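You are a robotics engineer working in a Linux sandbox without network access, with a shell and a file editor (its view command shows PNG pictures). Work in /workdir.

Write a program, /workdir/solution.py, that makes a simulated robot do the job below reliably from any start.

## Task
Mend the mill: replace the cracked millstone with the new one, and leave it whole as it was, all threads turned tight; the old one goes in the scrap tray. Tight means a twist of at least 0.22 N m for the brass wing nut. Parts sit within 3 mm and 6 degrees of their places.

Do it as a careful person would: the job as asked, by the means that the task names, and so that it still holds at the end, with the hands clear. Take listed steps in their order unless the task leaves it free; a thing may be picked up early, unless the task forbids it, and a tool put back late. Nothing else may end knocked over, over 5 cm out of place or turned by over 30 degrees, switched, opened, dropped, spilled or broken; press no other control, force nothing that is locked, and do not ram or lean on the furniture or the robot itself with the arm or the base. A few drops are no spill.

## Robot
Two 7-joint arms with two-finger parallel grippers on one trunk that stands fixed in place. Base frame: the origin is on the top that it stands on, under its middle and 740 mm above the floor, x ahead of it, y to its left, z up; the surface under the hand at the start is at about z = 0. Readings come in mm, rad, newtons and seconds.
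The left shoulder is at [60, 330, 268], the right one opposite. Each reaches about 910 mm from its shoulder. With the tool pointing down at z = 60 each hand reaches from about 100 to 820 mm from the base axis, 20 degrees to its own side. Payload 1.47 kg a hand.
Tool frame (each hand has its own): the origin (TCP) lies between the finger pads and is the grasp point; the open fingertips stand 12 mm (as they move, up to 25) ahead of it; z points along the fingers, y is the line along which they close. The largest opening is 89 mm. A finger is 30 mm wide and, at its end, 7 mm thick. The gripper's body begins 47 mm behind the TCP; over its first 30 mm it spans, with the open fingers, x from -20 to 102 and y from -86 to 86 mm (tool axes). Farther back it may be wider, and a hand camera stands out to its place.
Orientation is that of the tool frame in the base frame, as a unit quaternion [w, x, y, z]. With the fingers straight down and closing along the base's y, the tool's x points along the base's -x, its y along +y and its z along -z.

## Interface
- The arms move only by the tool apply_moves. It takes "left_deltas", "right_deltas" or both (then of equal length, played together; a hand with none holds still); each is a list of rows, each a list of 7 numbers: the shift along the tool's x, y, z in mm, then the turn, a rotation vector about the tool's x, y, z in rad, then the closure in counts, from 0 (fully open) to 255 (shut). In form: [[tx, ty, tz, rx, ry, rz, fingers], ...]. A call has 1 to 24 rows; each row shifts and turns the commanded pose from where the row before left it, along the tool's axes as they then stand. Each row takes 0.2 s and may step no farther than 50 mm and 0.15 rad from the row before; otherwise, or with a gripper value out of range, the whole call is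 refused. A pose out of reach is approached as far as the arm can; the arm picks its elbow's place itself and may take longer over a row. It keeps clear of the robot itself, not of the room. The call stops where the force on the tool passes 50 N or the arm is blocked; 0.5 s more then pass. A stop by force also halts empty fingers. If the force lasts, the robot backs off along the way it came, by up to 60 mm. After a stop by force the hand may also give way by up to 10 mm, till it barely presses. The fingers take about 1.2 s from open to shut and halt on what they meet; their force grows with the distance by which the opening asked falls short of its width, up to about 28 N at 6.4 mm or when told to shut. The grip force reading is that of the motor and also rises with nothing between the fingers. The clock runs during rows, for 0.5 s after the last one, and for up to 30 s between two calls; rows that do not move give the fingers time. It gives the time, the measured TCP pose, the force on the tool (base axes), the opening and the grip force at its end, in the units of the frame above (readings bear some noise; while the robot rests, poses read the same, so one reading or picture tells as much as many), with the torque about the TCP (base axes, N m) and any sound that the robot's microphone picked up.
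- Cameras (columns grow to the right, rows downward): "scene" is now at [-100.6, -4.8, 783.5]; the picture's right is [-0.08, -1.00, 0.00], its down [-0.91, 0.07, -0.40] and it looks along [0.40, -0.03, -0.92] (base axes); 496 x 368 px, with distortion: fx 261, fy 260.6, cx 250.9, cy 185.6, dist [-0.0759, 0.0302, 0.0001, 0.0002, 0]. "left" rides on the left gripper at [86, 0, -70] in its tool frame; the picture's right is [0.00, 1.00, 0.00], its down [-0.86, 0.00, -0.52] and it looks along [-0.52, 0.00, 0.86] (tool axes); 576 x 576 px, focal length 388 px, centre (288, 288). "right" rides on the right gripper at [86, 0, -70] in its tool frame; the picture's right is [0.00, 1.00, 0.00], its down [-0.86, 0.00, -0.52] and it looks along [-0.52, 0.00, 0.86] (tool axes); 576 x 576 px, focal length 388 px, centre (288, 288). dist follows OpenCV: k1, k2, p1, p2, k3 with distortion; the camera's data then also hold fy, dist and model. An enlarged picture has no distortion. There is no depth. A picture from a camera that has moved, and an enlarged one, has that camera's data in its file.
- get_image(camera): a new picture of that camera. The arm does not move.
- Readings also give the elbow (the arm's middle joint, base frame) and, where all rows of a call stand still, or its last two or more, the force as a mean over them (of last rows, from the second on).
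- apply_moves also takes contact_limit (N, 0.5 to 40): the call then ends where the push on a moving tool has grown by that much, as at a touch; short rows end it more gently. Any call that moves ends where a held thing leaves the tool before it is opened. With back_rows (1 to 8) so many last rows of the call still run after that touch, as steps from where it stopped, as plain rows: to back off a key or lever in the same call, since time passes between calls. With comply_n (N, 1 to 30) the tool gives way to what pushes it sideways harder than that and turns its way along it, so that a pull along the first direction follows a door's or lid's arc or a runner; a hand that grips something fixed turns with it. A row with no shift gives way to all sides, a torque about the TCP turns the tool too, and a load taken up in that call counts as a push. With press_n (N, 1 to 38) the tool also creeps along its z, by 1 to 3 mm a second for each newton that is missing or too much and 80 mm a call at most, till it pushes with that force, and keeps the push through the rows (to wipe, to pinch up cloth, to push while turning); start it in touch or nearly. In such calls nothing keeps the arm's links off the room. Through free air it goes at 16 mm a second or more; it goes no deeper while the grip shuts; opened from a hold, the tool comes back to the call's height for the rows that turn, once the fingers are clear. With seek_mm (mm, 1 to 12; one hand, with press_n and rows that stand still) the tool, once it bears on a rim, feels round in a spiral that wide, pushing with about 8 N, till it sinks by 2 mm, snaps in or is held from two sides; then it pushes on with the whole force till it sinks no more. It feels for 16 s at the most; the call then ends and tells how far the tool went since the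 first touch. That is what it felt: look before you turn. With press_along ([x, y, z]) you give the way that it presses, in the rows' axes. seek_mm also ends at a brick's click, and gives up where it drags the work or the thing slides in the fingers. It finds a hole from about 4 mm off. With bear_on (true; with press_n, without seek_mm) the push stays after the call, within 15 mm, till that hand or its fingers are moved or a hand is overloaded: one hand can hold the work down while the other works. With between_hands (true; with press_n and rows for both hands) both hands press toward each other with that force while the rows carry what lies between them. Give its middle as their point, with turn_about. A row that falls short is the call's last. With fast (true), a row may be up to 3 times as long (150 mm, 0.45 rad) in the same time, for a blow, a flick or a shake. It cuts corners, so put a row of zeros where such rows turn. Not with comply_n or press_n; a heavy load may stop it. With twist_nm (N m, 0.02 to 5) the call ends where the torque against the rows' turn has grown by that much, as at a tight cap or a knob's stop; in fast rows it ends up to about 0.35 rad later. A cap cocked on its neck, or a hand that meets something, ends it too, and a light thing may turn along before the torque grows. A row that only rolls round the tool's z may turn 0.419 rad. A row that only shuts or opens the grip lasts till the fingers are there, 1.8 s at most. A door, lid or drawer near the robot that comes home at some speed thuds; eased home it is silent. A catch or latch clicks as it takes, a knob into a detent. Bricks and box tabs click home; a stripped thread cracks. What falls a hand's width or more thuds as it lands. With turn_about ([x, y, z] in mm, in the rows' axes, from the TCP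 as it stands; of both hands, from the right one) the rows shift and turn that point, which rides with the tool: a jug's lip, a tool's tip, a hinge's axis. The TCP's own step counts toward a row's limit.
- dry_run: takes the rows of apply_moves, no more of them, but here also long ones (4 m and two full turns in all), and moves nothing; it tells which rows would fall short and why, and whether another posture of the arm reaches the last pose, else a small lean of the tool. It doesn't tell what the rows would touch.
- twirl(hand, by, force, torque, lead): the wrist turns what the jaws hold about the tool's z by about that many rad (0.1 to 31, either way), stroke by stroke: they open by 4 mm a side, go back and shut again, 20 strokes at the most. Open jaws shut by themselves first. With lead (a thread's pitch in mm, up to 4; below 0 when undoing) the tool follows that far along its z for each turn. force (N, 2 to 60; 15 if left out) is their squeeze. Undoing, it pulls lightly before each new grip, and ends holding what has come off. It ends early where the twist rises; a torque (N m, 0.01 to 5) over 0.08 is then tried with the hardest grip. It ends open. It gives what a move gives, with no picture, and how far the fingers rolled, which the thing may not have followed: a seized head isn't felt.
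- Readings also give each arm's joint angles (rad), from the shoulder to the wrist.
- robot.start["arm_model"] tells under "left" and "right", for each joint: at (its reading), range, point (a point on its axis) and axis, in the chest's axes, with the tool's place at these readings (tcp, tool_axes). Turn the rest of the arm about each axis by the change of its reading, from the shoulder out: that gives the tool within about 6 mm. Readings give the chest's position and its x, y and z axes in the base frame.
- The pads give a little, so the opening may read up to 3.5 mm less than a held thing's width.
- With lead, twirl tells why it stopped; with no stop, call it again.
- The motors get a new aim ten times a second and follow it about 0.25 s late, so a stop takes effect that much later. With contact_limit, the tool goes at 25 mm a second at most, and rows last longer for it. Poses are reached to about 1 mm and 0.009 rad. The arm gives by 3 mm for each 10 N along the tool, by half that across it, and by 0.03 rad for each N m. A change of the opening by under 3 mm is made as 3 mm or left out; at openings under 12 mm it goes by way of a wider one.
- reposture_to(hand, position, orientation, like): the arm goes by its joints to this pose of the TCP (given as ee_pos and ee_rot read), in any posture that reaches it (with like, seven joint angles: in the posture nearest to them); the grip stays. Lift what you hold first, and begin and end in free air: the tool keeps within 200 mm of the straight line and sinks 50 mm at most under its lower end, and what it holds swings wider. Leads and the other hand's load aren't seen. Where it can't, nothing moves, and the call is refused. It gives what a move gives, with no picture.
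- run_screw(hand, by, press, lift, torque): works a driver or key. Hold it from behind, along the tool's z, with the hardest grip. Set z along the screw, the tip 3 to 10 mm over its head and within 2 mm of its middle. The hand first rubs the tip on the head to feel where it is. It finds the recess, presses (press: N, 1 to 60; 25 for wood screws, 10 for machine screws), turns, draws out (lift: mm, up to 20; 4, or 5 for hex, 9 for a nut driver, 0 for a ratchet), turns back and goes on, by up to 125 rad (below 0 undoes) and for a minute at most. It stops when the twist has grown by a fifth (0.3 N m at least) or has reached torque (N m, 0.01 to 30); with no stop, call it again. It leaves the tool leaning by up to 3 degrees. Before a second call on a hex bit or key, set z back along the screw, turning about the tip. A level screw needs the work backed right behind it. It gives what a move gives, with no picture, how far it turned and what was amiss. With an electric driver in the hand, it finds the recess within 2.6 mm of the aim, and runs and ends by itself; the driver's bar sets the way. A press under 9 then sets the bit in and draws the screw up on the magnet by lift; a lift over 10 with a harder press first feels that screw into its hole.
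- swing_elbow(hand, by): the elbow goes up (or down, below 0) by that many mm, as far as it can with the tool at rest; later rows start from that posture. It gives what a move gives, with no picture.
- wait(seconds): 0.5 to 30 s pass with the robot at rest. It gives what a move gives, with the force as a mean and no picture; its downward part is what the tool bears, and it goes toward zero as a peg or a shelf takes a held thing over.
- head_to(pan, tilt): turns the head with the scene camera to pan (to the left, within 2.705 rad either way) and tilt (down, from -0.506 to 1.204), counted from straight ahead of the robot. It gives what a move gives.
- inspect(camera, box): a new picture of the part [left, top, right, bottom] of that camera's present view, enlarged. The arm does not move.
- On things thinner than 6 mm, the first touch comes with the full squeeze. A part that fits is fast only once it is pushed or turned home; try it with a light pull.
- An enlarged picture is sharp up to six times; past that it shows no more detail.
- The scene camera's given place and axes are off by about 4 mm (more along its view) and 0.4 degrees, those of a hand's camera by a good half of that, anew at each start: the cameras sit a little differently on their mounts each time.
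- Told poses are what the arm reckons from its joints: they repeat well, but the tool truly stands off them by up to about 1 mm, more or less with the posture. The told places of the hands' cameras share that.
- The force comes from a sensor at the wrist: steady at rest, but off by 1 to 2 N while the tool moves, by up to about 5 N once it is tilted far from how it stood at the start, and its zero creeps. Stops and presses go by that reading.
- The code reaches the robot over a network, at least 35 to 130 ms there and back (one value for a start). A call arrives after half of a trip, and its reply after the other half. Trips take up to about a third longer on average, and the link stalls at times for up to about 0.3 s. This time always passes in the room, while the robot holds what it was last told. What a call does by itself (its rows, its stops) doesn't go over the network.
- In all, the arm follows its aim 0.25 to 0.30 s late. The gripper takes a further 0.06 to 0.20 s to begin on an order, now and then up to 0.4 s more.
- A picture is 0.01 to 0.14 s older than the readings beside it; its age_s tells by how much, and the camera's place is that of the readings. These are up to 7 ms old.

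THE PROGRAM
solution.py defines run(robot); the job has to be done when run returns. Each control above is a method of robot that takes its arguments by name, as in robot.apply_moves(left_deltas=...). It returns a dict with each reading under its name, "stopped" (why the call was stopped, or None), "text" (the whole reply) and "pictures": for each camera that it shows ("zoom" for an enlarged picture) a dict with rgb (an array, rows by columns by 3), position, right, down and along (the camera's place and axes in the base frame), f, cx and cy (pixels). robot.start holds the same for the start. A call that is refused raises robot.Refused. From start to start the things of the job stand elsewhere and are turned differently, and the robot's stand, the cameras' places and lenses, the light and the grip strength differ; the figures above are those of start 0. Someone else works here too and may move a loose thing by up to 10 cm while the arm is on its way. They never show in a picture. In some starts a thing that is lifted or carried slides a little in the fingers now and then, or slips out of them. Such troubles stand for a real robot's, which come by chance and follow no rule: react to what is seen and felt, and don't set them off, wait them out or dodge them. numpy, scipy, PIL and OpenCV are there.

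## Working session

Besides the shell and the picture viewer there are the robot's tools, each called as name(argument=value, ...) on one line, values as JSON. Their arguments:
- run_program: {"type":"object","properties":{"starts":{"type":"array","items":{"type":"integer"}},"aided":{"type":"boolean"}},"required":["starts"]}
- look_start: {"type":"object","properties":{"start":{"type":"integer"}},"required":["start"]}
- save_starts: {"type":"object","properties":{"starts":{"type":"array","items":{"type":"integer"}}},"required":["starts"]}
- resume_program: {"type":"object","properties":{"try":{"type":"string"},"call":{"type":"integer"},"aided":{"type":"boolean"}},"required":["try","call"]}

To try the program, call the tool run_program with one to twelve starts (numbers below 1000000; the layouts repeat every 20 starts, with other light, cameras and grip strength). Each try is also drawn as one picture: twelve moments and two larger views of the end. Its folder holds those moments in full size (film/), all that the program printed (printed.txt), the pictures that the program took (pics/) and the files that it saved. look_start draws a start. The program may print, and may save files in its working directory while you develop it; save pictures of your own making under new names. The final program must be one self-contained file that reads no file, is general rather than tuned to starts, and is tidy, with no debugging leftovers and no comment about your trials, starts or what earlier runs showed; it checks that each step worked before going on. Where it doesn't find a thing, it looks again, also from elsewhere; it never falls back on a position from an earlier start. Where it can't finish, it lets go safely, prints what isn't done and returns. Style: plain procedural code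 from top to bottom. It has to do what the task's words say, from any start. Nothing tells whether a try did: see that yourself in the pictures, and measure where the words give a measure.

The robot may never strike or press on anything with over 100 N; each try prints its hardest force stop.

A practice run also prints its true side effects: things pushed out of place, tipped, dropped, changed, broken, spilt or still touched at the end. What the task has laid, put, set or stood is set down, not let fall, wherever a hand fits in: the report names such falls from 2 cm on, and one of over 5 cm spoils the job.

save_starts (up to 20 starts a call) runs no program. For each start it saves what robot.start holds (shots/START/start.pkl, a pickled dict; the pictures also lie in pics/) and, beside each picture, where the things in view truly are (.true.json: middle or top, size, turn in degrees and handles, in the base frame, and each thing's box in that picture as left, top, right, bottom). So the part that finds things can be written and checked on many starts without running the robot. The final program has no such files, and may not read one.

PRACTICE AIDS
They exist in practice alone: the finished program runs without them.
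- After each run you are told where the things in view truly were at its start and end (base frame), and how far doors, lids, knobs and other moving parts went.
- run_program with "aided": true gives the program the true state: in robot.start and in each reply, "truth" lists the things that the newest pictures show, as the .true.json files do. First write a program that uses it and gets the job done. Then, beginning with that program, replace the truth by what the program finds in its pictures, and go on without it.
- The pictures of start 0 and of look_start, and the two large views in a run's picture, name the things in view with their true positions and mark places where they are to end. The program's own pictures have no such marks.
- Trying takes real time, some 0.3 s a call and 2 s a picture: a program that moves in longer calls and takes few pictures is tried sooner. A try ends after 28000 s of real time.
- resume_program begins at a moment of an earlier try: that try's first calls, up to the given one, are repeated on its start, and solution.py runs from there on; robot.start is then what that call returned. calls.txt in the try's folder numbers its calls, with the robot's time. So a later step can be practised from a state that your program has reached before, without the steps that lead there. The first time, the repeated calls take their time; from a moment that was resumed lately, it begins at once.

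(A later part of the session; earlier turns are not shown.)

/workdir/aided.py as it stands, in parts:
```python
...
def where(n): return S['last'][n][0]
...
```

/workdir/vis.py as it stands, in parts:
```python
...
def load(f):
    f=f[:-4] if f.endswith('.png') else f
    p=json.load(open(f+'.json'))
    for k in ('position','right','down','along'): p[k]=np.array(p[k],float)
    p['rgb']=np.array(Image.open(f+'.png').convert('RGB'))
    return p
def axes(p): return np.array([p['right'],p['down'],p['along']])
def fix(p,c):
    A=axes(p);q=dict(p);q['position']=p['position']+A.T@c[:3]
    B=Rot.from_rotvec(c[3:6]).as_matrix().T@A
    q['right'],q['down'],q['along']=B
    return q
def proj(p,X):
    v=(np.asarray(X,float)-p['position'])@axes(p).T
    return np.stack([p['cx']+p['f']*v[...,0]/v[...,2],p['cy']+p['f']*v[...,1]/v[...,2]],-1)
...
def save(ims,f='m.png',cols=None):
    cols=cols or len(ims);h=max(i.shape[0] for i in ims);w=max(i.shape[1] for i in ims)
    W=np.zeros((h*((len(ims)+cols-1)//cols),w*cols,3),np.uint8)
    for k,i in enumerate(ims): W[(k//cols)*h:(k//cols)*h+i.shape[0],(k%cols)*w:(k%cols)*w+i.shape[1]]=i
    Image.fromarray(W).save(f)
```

View /workdir/runs/012_start6/film.png

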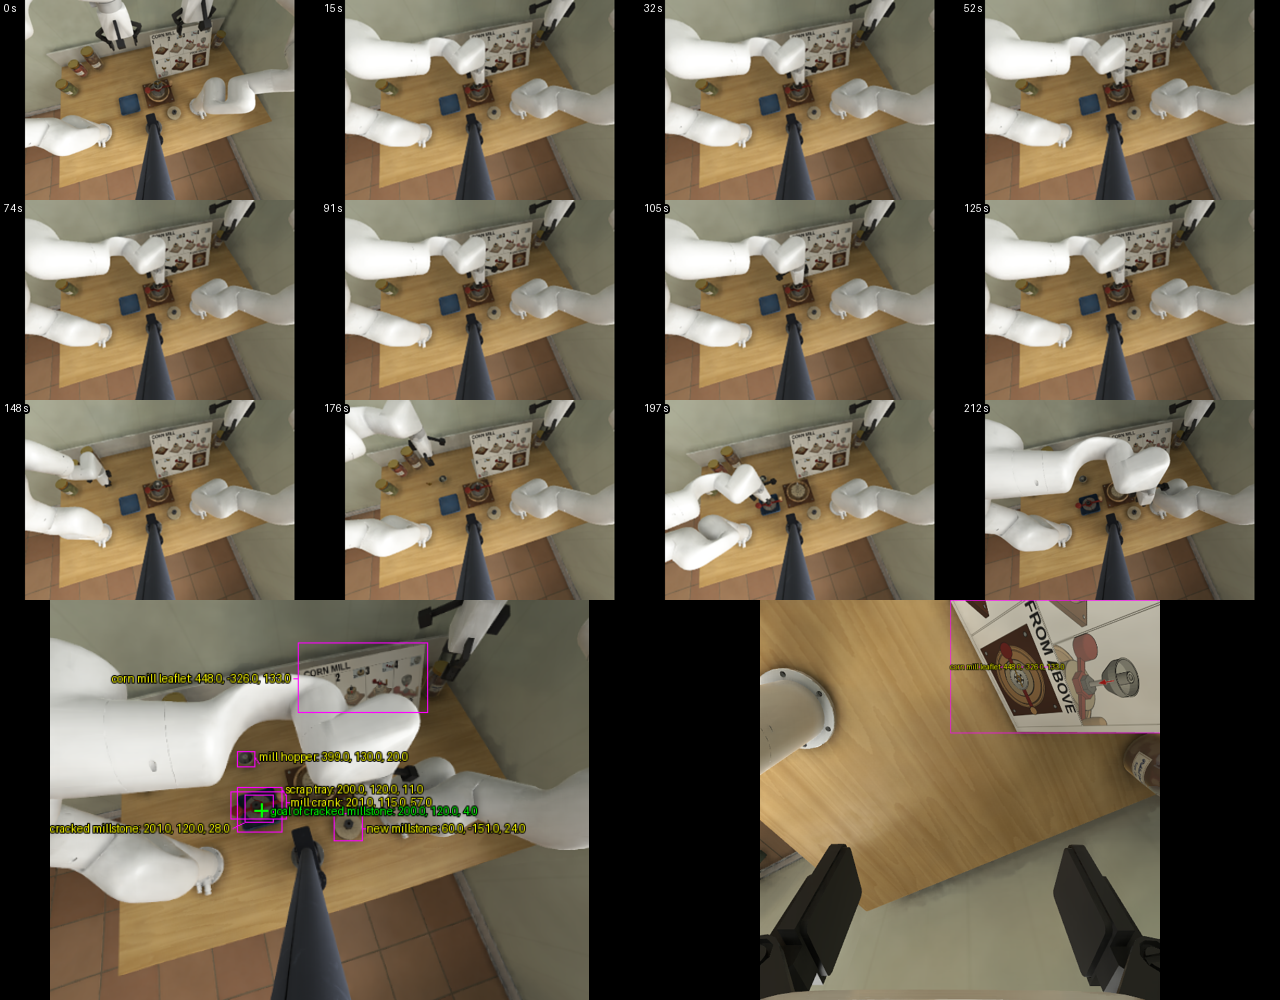

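```bash
cd /workdir
cat > geo.py <<'EOF'
from vis import *
def lathe(profile, sides=32, at=(0, 0), phase=0.0):
    a = np.radians(phase) + np.arange(sides + 1) * 2 * np.pi / sides
    rings = [np.stack([at[0] + r * np.cos(a), at[1] + r * np.sin(a), 0 * a + z], 1) for r, z in profile]
    t = []
    for lo, hi in zip(rings, rings[1:] + rings[:1]):
        t += [np.stack([lo[:-1], lo[1:], hi[1:]], 1), np.stack([lo[:-1], hi[1:], hi[:-1]], 1)]
    return np.concatenate(t)
def slab(outline, x0, x1):
    a, b = (np.array([[x, y, z] for y, z in outline], float) for x in (x0, x1))
    n = len(a)
    t = [(a[i - 1], a[i], b[i]) for i in range(n)] + [(a[i - 1], b[i], b[i - 1]) for i in range(n)]
    t += [(b[0], b[i], b[i + 1]) for i in range(1, n - 1)] + [(a[0], a[i + 1], a[i]) for i in range(1, n - 1)]
    return np.array(t)
def box(x0, x1, y0, y1, z0, z1):
    return slab([(y0, z0), (y1, z0), (y1, z1), (y0, z1)], x0, x1)
def shape(solids, step):
    tris, rows = [], []
    for solid in solids:
        n = np.cross(solid[:, 1] - solid[:, 0], solid[:, 2] - solid[:, 0]); s = np.linalg.norm(n, axis=1)
        solid, n = solid[s > 1e-6], n[s > 1e-6] / s[s > 1e-6, None]
        tris.append(solid); sides = {}
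        for t, nn in zip(solid.round(4) + 0.0, n):
            for i in range(3):
                sides.setdefault(tuple(sorted((tuple(t[i - 1]), tuple(t[i])))), []).append(nn)
        for (a, b), ns in sides.items():
            if len(ns) == 2 and ns[0] @ ns[1] < 0.9999:
                a, b = np.array(a), np.array(b); L = np.linalg.norm(b - a); k = int(np.ceil(L / step))
                rows += [[*(a + (b - a) * (i + 0.5) / k), *((b - a) / L), *ns[0], *ns[1], L / k] for i in range(k)]
    r = np.array(rows)
    return dict(tris=np.concatenate(tris), P=r[:, :3], T=r[:, 3:6], n1=r[:, 6:9], n2=r[:, 9:12], w=r[:, 12], sharp=(r[:, 6:9] * r[:, 9:12]).sum(1) < 0.72)
def xf(T, P): return P @ T[:3, :3].T + T[:3, 3]
def frame(p, yaw=0):
    T = np.eye(4); T[:3, :3] = Rot.from_euler('z', yaw, degrees=True).as_matrix(); T[:3, 3] = p; return T
def hidden(eye, P, tris):
    t = (tris - eye).astype(np.float32); n = np.cross(t[:, 1] - t[:, 0], t[:, 2] - t[:, 0]); k = (n * t[:, 0]).sum(1)
    t, n, k = t[k < 0], n[k < 0], k[k < 0]
    d = P - eye; d = (d * (1 - 0.7 / np.linalg.norm(d, axis=1))[:, None]).astype(np.float32)
    hit = d @ n.T < k
    for i in range(3): hit &= d @ np.cross(t[:, i - 1], t[:, i]).T <= 0
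    return hit.any(1)
def visible(s, T, p, occ):
    eye = xf(np.linalg.inv(T), p['position']); d = eye - s['P']
    f1, f2 = (d * s['n1']).sum(1) > 0, (d * s['n2']).sum(1) > 0
    i = np.flatnonzero((f1 != f2) | (f1 & s['sharp']))
    P = xf(T, s['P'][i]); uv = proj(p, P); H, W = p['rgb'].shape[:2]
    ok = (uv > 4).all(1) & (uv[:, 0] < W - 4) & (uv[:, 1] < H - 4)
    i = i[ok]
    return i[~hidden(p['position'], P[ok], occ)]
def fingers(p0, w):
    if p0['f'] > 400: p0 = dict(p0)
    A = axes(p0); y = A[0]; x = -0.8572 * A[1] - 0.515 * A[2]; z = np.cross(x, y)
    T = np.eye(4); T[:3, :3] = np.array([x, y, z]).T; T[:3, 3] = p0['position'] - T[:3, :3] @ [86, 0, -70]
    tip = 12 + np.sqrt(55 ** 2 - (35.465 - (88.8 - w) / 2) ** 2) - 42.04; h = w / 2
    b = [box(-20, 50, -90, 90, -75, -47)]
    for s in (1, -1):
        for x0, y0, y1, z0, z1 in ((16, h, h + 7.5, tip - 40, tip), (16, h + 3, h + 16, tip - 45, tip - 15), (20, h + 6, h + 27, tip - 62, tip - 33), (20, h + 15, 90, -50, tip - 52)):
            b.append(box(-x0, x0, min(s * y0, s * y1), max(s * y0, s * y1), z0, z1))
    return xf(T, np.concatenate(b))
def prep(p):
    if 'lg' not in p: p['lg'] = cv2.GaussianBlur(np.log(p['rgb'].astype(np.float32) + 25), (0, 0), 0.8)
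    return p['lg']
def search(p, P, Tg, reach):
    uv = proj(p, P); t = proj(p, P + 0.1 * Tg) - uv; t /= np.linalg.norm(t, axis=1)[:, None] + 1e-9
    n = np.stack([-t[:, 1], t[:, 0]], 1); s = np.arange(-2 * reach - 3, 2 * reach + 3.01) * 0.5
    prof = 0
    for k in (-1.5, 0, 1.5):
        m = (uv[:, None] + k * t[:, None] + s[None, :, None] * n[:, None] - 0.5).astype(np.float32)
        prof = prof + cv2.remap(prep(p), m[..., 0], m[..., 1], cv2.INTER_LINEAR, borderMode=cv2.BORDER_REPLICATE) / 3
    g = np.linalg.norm(prof[:, 4:] - prof[:, :-4], axis=2); s = s[2:-2]
    a, b, c = g[:, :-2], g[:, 1:-1], g[:, 2:]; s = s[1:-1]
    v = np.where((b >= a) & (b >= c), b / (b + 0.15) * np.exp(-0.5 * (s / (0.7 * reach)) ** 2), 0)
    j = v.argmax(1); i = np.arange(len(j)); a, b, c = a[i, j], b[i, j], c[i, j]
    off = s[j] + 0.25 * (c - a) / (2 * b - a - c + 1e-6)
    st = np.where(v[i, j] > 0, b, 0); off = np.where(st > 0, off, 0)
    return uv + n * off[:, None], n, st ** 2 / (st ** 2 + 0.1 ** 2), off
def draw(p, pts, k=2):
    im = cv2.resize(p['rgb'], None, fx=k, fy=k, interpolation=cv2.INTER_CUBIC)
    for u, v in proj(p, pts) * k - 0.5: cv2.circle(im, (int(round(u * 16)), int(round(v * 16))), 16, (0, 255, 0), -1, cv2.LINE_AA, 4)
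    return im
EOF
cat > t4.py <<'EOF'
from geo import *
from scipy.optimize import least_squares
stone=shape([lathe([(4.7,0),(45,0),(45,24),(4.7,24)],48),lathe([(0,24),(16.17,24),(16.17,48),(0,48)],6)],3)
R='runs/'
views=[(R+'006_start0/pics/%s'%n,88.8) for n in ('136_right','137_zoom','139_right','140_zoom','143_right','144_zoom')]+[(R+'007_start0/pics/152_right',35.5)]
pics=[load(f) for f,w in views]
occ0=np.concatenate([lathe([(0,0),(24.2,0),(24.2,14),(0,14)],6)+[0,0,80],box(-6,6,-90,60,80,90),lathe([(0,80),(20,80),(20,107),(0,107)],16,(0,67)),lathe([(0,80),(4,80),(4,162),(0,162)],16)])
x=np.r_[np.load('cal0.npy'),279.8,58.8,0];x[2]=-4
exec(open('t1.py').read().split("print(len(obs))")[0].split("import glob")[1])
P0=np.array([[280+sx*75,59+sy*80,17] for sx,sy in [(1,1),(1,-1),(-1,1),(-1,-1)]]).ravel()
x=np.r_[x,P0]
for reach in (14,10,6,4,3,3):
    M=[]
    for p0,(f,w) in zip(pics,views):
        prep(p0);p=fix(p0,x[:6]);T=frame([x[6],x[7],56],x[8])
        i=visible(stone,T,p,np.concatenate([xf(T,stone['tris']),occ0+[x[6],x[7],0],fingers(p,w)]))
        i=i[stone['P'][i,2]>20]
        M.append((p0,i)+search(p,xf(T,stone['P'][i]),stone['T'][i]@T[:3,:3].T,int(reach*(2 if p['f']>400 else 1))))
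    def res(x):
        T=frame([x[6],x[7],56],x[8]);P=x[9:].reshape(4,3)
        return np.concatenate([((proj(fix(p,x[:6]),xf(T,stone['P'][i]))-uv)*n).sum(1)*w*388/p['f'] for p,i,uv,n,w,o in M]+[2*(proj(fix(p,x[:6]),P[k])-uv) for p,k,uv in obs]+[x[:3]/3,x[3:6]/0.005])
    s=least_squares(res,x,loss='cauchy',f_scale=max(.6,reach/4),x_scale=np.r_[1,1,1,.003,.003,.003,np.ones(15)]);x=s.x
    print(x[:3],x[3:6]*57.3,x[6:9],np.median(abs(s.fun)))
print(x[9:].reshape(4,3)-[x[6],x[7],0]);np.save('cal0.npy',x[:6])
T=frame([x[6],x[7],56],x[8])
save([draw(fix(m[0],x[:6]),xf(T,stone['P'][m[1]]),1) for m in M[:6]],cols=3)
EOF
python3 t4.py
```

```text
[-1.82  2.76 -6.19] [ 0.62 -0.1   0.37] [279.35  58.36   0.5 ] 1.0438888901336538
[-1.75  1.99 -7.34] [ 0.15 -0.1   0.32] [279.39  58.35  -0.1 ] 0.418078138040742
[-1.73  1.82 -7.57] [ 0.05 -0.12  0.32] [279.36  58.33  -0.18] 0.30689464138641576
[-1.79  1.98 -7.59] [ 0.09 -0.1   0.28] [279.32  58.31  -0.15] 0.28767999048679577
[-1.78  2.13 -7.59] [ 0.13 -0.1   0.27] [279.31  58.29  -0.35] 0.27552586759315734
[-1.8   2.16 -7.58] [ 0.14 -0.1   0.25] [279.31  58.29  -0.4 ] 0.26875241759520097
[[ 75.7   80.31  19.65]
 [ 75.43 -80.35  18.96]
 [-74.65  80.42  19.51]
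 [-74.78 -79.36  20.22]]
```

View /workdir/m.png

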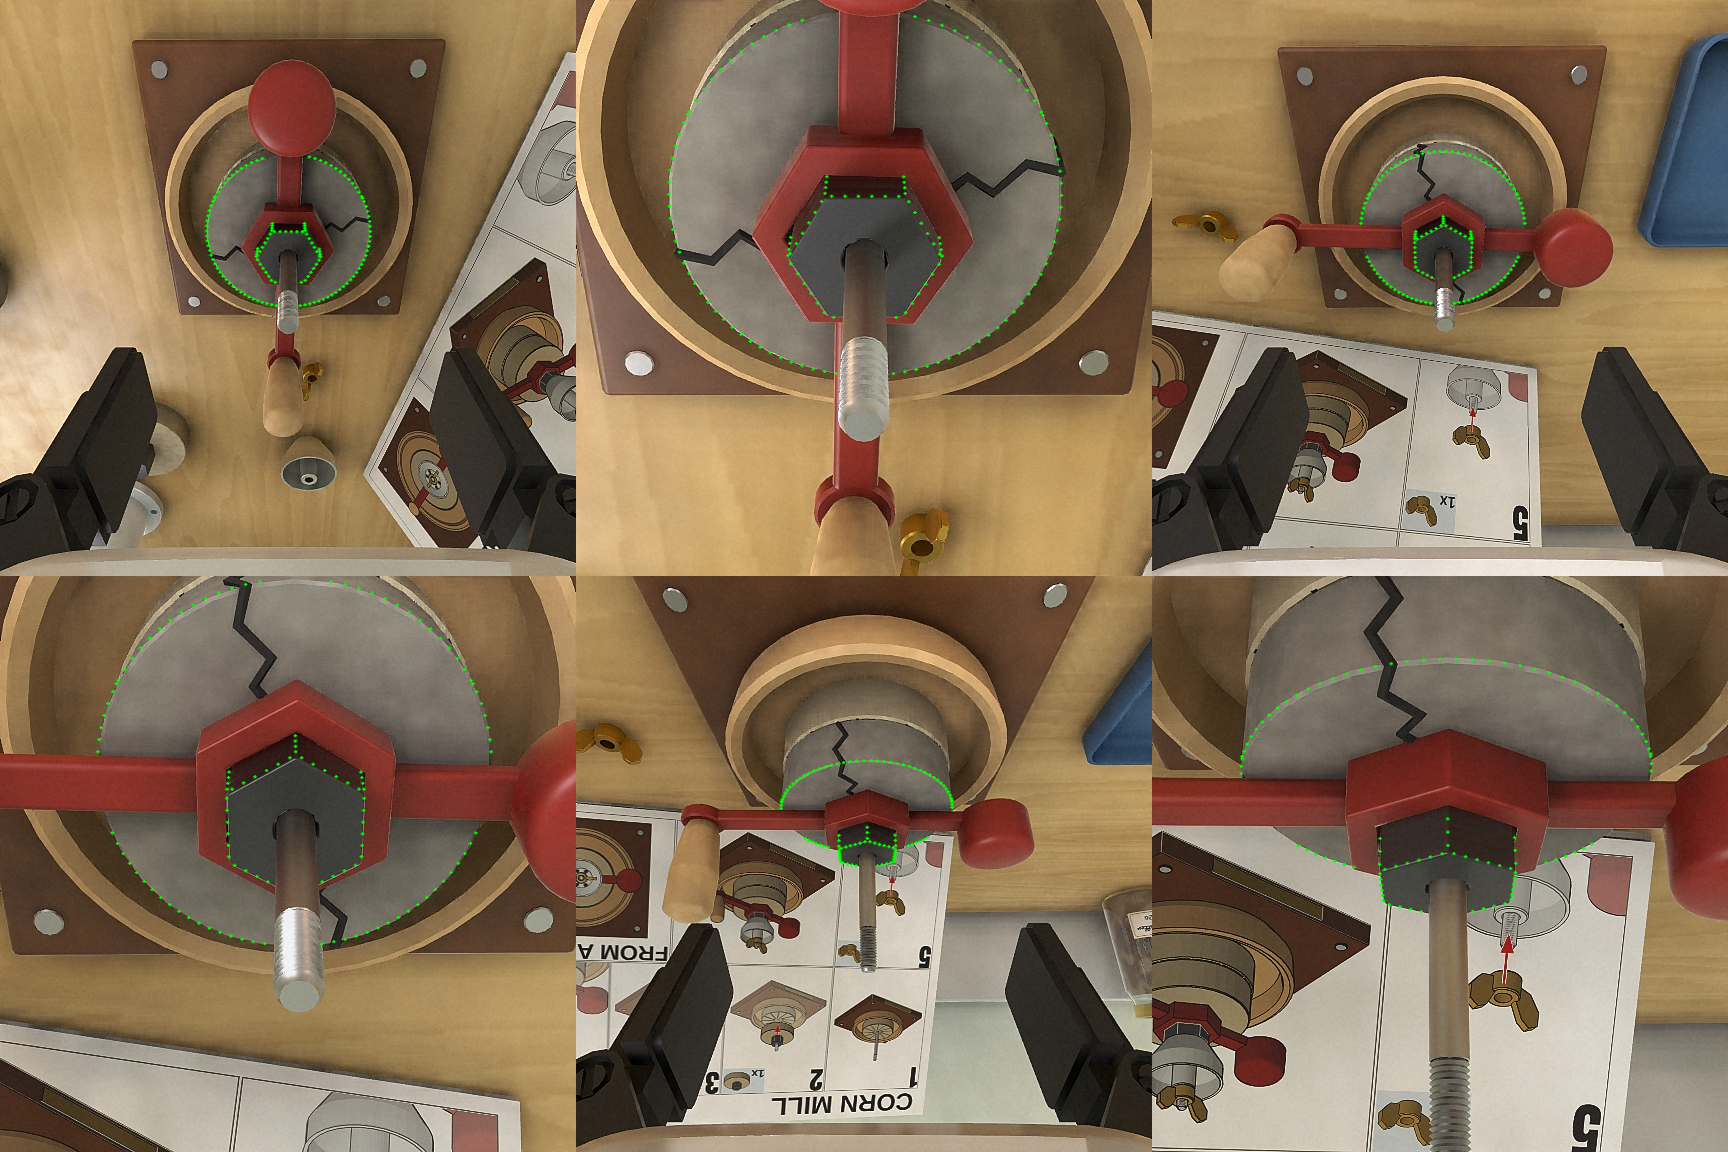

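```bash
cd /workdir; ls; cat aided.py
```

```text
aided.py
cal0.npy
dev.py
geo.py
m.png
m1.png
m2.png
m_a.png
mont.py
pics
runs
shots
solution.py
start0
t1.py
t2.py
t3.py
t4.py
vis.py
import numpy as np
from scipy.spatial.transform import Rotation as Rot
np.set_printoptions(precision=1,suppress=True,linewidth=200)
S={'g':{'left':0,'right':0},'held':None,'last':{}}
SH={'left':np.array([60,330.]),'right':np.array([60,-330.])}
def pose(h):
    r=S['r'];q=r[h+'_ee_rot']
    return np.array(r[h+'_ee_pos'],float), Rot.from_quat([q[1],q[2],q[3],q[0]]).as_matrix()
def down(yaw=0,pitch=0):
    return (Rot.from_euler('z',yaw,degrees=True)*Rot.from_euler('y',180+pitch,degrees=True)).as_matrix()
def yawof(R): return np.degrees(np.arctan2(-R[0,1],R[1,1]))
def az(h,p): return np.degrees(np.arctan2(p[1]-SH[h][1],p[0]-SH[h][0]))
def call(name,**k):
    r=getattr(S['robot'],name)(**k)
    if 'clock' in r: S['r']=r
    ex=[l[:160] for l in r['text'].split('\n') if not l.startswith(('left','right','chest','head','clock','stopped in row','taken','every row'))]
    if ex: print('   text:',ex)
    if r['stopped'] and 'as much as was asked' not in r['stopped']: print('   STOP',r['stopped'][:200])
    for o in r.get('truth',[]):
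        if 'centre' not in o or 'jar' in o['name']: continue
        n=o['name'];new=(np.array(o['centre']),o['yaw'],o['tilt']);old=S['last'].get(n)
        if old is not None and np.linalg.norm(new[0]-old[0])>6 and n not in S.get('mine',()): print('   MOVED',S['r']['clock'],n,old,new)
        S['last'][n]=new
    if S['held'] and 'clock' in r:
        h,n,rel=S['held'];p,R=pose(h);now=R.T@(S['last'][n][0]-p)
        if np.linalg.norm(now-rel)>1.9: print('   SLID',r['clock'],n,rel,now,S['last'][n],'tcp',p,'w',r[h+'_grip_width']);S['held']=(h,n,now)
    return r
def st(tag,h,n=None):
    r=S['r'];p,R=pose(h)
    print(tag,r['clock'],p,'yaw %.1f'%yawof(R),'F',r[h+'_wrist_force'],'Tz',r[h+'_torque'][2],'w',r[h+'_grip_width'],'stop' if r['stopped'] else '',S['last'].get(n,''))
def rows(h,rs,**k):
    for i in range(0,len(rs),24):
        ch=[list(map(float,x))+[S['g'][h]] for x in rs[i:i+24]]
        r=call('apply_moves',**{h+'_deltas':ch},**k)
        p0,R=S[h];p=p0
        for x in ch:
            p=p+R@np.array(x[:3]);R=R@Rot.from_rotvec(x[3:6]).as_matrix()
        S[h]=(p,R);m=pose(h)
        if r['stopped'] or 'press_n' in k or 'comply_n' in k or np.linalg.norm(m[0]-p)>3:
            S[h]=m
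            if 'contact_limit' in k and np.linalg.norm(p-p0)>1:
                u=(p-p0)/np.linalg.norm(p-p0);S[h]=(p0+u*((m[0]-p0)@u),m[1])
            if r['stopped']: break
    return r
def wrist(h):
    j=np.degrees(S['r'][h+'_joint angles'][6]);e=180+(j if h=='left' else -j);p,R=S[h]
    a=yawof(R)-az(h,p);return a+360*round((e-a)/360)
def go(h,p,yaw=None,step=40,**k):
    p=np.array(p,float);p0,R0=S[h];y0=yawof(R0)
    if yaw is None: d=0
    else: d=(yaw-az(h,p))%360-wrist(h)+(az(h,p)-az(h,p0)+180)%360-180
    n=int(max(1,np.ceil(np.linalg.norm(p-p0)/step),np.ceil(abs(d)/8)))
    E=Rot.from_matrix(down(y0).T@R0).as_rotvec();rs=[];Ra=R0
    for i in range(1,n+1):
        Rb=down(y0+d*i/n)@Rot.from_rotvec(E*(1-i/n)).as_matrix()
        rs.append(list(Ra.T@(p-p0)/n)+list(Rot.from_matrix(Ra.T@Rb).as_rotvec()));Ra=Rb
    return rows(h,rs,**k)
def roll(h,deg,dz=0,n=None,**k):
    n=n or int(np.ceil(abs(np.radians(deg))/0.41))
    return rows(h,[[0,0,-dz/n,0,0,-np.radians(deg)/n]]*n,**k)
def jaw(h,w,wait=True):
    S['g'][h]=float(np.clip((89.5-w)/0.353,0,255)) if w else 255
    if w: S['held']=None
    if wait: rows(h,[[0]*6]*2)
    if w and wait: S[h]=pose(h)
def pic(h): return call('get_image',camera=h)
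def where(n): return S['last'][n][0]
def best(h,p,ys,pref=180):
    return min(ys,key=lambda y:abs((y-az(h,p))%360-pref))
class Lost(Exception): pass
def hold(h,n,w):
    jaw(h,0);p,R=pose(h);S['held']=(h,n,R.T@(where(n)-p));S['w']=w;st('grip',h,n);chk(h)
def chk(h):
    if abs(S['r'][h+'_grip_width']-S['w'])>4:
        n=S['held'][1];S['held']=None;call('wait',seconds=2);pic(h);pic('scene');st('LOST',h,n);raise Lost
def carry(h,p,yaw=None,**k):
    r=go(h,p,yaw,**k);chk(h);return r
def fetch(h,n,z,ys,w,op):
    for i in range(3):
        c=where(n);y=best(h,c,ys(S['last'][n][1]));jaw(h,op,False)
        go(h,[c[0],c[1],pose(h)[0][2]],y);go(h,[c[0],c[1],z+70],y);pic(h)
        if np.linalg.norm(where(n)-c)<3: break
    S['mine']=[n];go(h,[c[0],c[1],z],y,step=10,contact_limit=8);hold(h,n,w);return y
def park(h,n,xy,z,op,f):
    carry(h,[xy[0],xy[1],pose(h)[0][2]]);carry(h,[xy[0],xy[1],z+15]);pic(h)
    carry(h,[xy[0],xy[1],z-10],step=2,contact_limit=f);st('parked',h,n);jaw(h,op);go(h,[xy[0],xy[1],z+60]);pic(h);go(h,[xy[0],xy[1],260]);S['mine']=[]
def insert(h,n,m,z0,z1,yaw,f):
    carry(h,[*pose(h)[0][:2],z0+25]);carry(h,[m[0],m[1],z0+25],yaw);pic(h)
    carry(h,[m[0],m[1],z0+4]);r=carry(h,[m[0],m[1],z1],step=3,contact_limit=f);st('in',h,n)
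    for i in range(3):
        if pose(h)[0][2]<z1+6: break
        rows(h,[[0]*6]*2,press_n=8,seek_mm=4);st('seek',h,n);p=pose(h)[0]
        carry(h,[p[0],p[1],z1],step=3,contact_limit=f);st('in',h,n)
    pic(h)
def job():
    NUT,HOP,OLD,NEW,CR='brass wing nut','mill hopper','cracked millstone','new millstone','mill crank'
    m=where(HOP)[:2];h='left'
    go('right',[300,-450,380],-120)
    p=pose(h)[0];go(h,[(p[0]+m[0])/2,(p[1]+m[1])/2,350],180);jaw(h,56,False)
    go(h,[*m,260],90);z=171;S['mine']=[NUT]
    y0=best(h,m,[90,270],90)
    for i in range(20):
        if i: roll(h,-180)
        go(h,[*m,z],y0);jaw(h,0);roll(h,180,0.625);z+=0.625
        if i>8:
            r=rows(h,[[0,0,-1,0,0,0]]*4,contact_limit=4)
            if not r['stopped']: break
        jaw(h,56)
    print('strokes',i+1);pic(h);hold(h,NUT,16.5)
    carry(h,[*m,205],step=8);park(h,NUT,m+[170,330],27,50,3)
    jaw(h,80,False);y=best(h,m,[90,270]);go(h,[*m,260],y);S['mine']=[HOP];go(h,[*m,152],y);hold(h,HOP,53.5)
    carry(h,[*m,225],step=8);park(h,HOP,m+[170,220],48,80,3)
    jaw(h,50,False);y=best(h,m,[60,120,240,300]);go(h,[*m,260],y);S['mine']=[OLD,CR];go(h,[*m,135],y);go(h,[*m,120],y,step=3,contact_limit=5);hold(h,OLD,28)
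    carry(h,[*m,240],step=10);pic('scene');t=where('scrap tray');carry(h,[t[0],t[1],200]);pic(h);t=where('scrap tray');park(h,OLD,t[:2],68,50,6)
    c=where(NEW);h2='right' if np.linalg.norm(c[:2]-SH['right'])>200 else 'left'
    if h2=='right': go(h,[m[0]+100,m[1]+330,350],180)
    else: go(h,[m[0],m[1]-50,300],180)
    y=fetch(h2,NEW,61,lambda a:[a+90+60*k for k in range(6)],28,60)
    y=best(h2,m,[60*k for k in range(6)])
    insert(h2,NEW,m,223,117,y,6);jaw(h2,50);go(h2,[*m,260]);pic(h2);S['mine']=[]
    if h2=='right': go('right',[300,-450,380],-120)
    cy=S['last'][CR][1];t=where(OLD);ys=[cy+90+k for k in (60,120,240,300)];y=best(h,t,ys);jaw(h,60,False)
    go(h,[t[0],t[1],260],y);go(h,[t[0],t[1],120],y);pic(h);t=where(OLD);S['mine']=[CR,OLD];go(h,[t[0],t[1],54],y,step=10,contact_limit=5);hold(h,CR,42)
    carry(h,[t[0],t[1],90],step=5);carry(h,[t[0],t[1],200]);carry(h,[*m,200],y-cy-90);pic(h)
    insert(h,CR,m,130,117,y-cy-90,5);jaw(h,60);go(h,[*m,260]);pic(h);st('crank',h,CR);S['mine']=[]
    y=fetch(h,HOP,48,lambda a:[a,a+180],53.5,80)
    insert(h,HOP,m,210,150,best(h,m,[90,270]),4);jaw(h,80);go(h,[*m,260]);pic(h);st('hopper',h,HOP);S['mine']=[]
    y=fetch(h,NUT,27,lambda a:[a,a+180],16.5,50)
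    y0=best(h,m,[90,270],270)
    insert(h,NUT,m,189,176,y0,3);S['held']=None
    z=178
    for i in range(20):
        r=roll(h,-180,-0.625,n=12,twist_nm=0.35);z-=0.625
        if i<2 or i>10: st('screw',h,NUT)
        if r['stopped']: break
        jaw(h,56);roll(h,180);S[h]=pose(h);go(h,[*m,z],y0);jaw(h,0)
    call('wait',seconds=1);st('tight',h,NUT);jaw(h,56);go(h,[*m,300]);pic(h);st('end',h,NUT)
def run(robot):
    S['robot']=robot;S['r']=robot.start
    for h in ('left','right'): S[h]=pose(h)
    pic('scene');import time;t0=time.time()
    try: job()
    except Lost: print('lost')
    print('real',time.time()-t0)
    print('\n'*1200)
```

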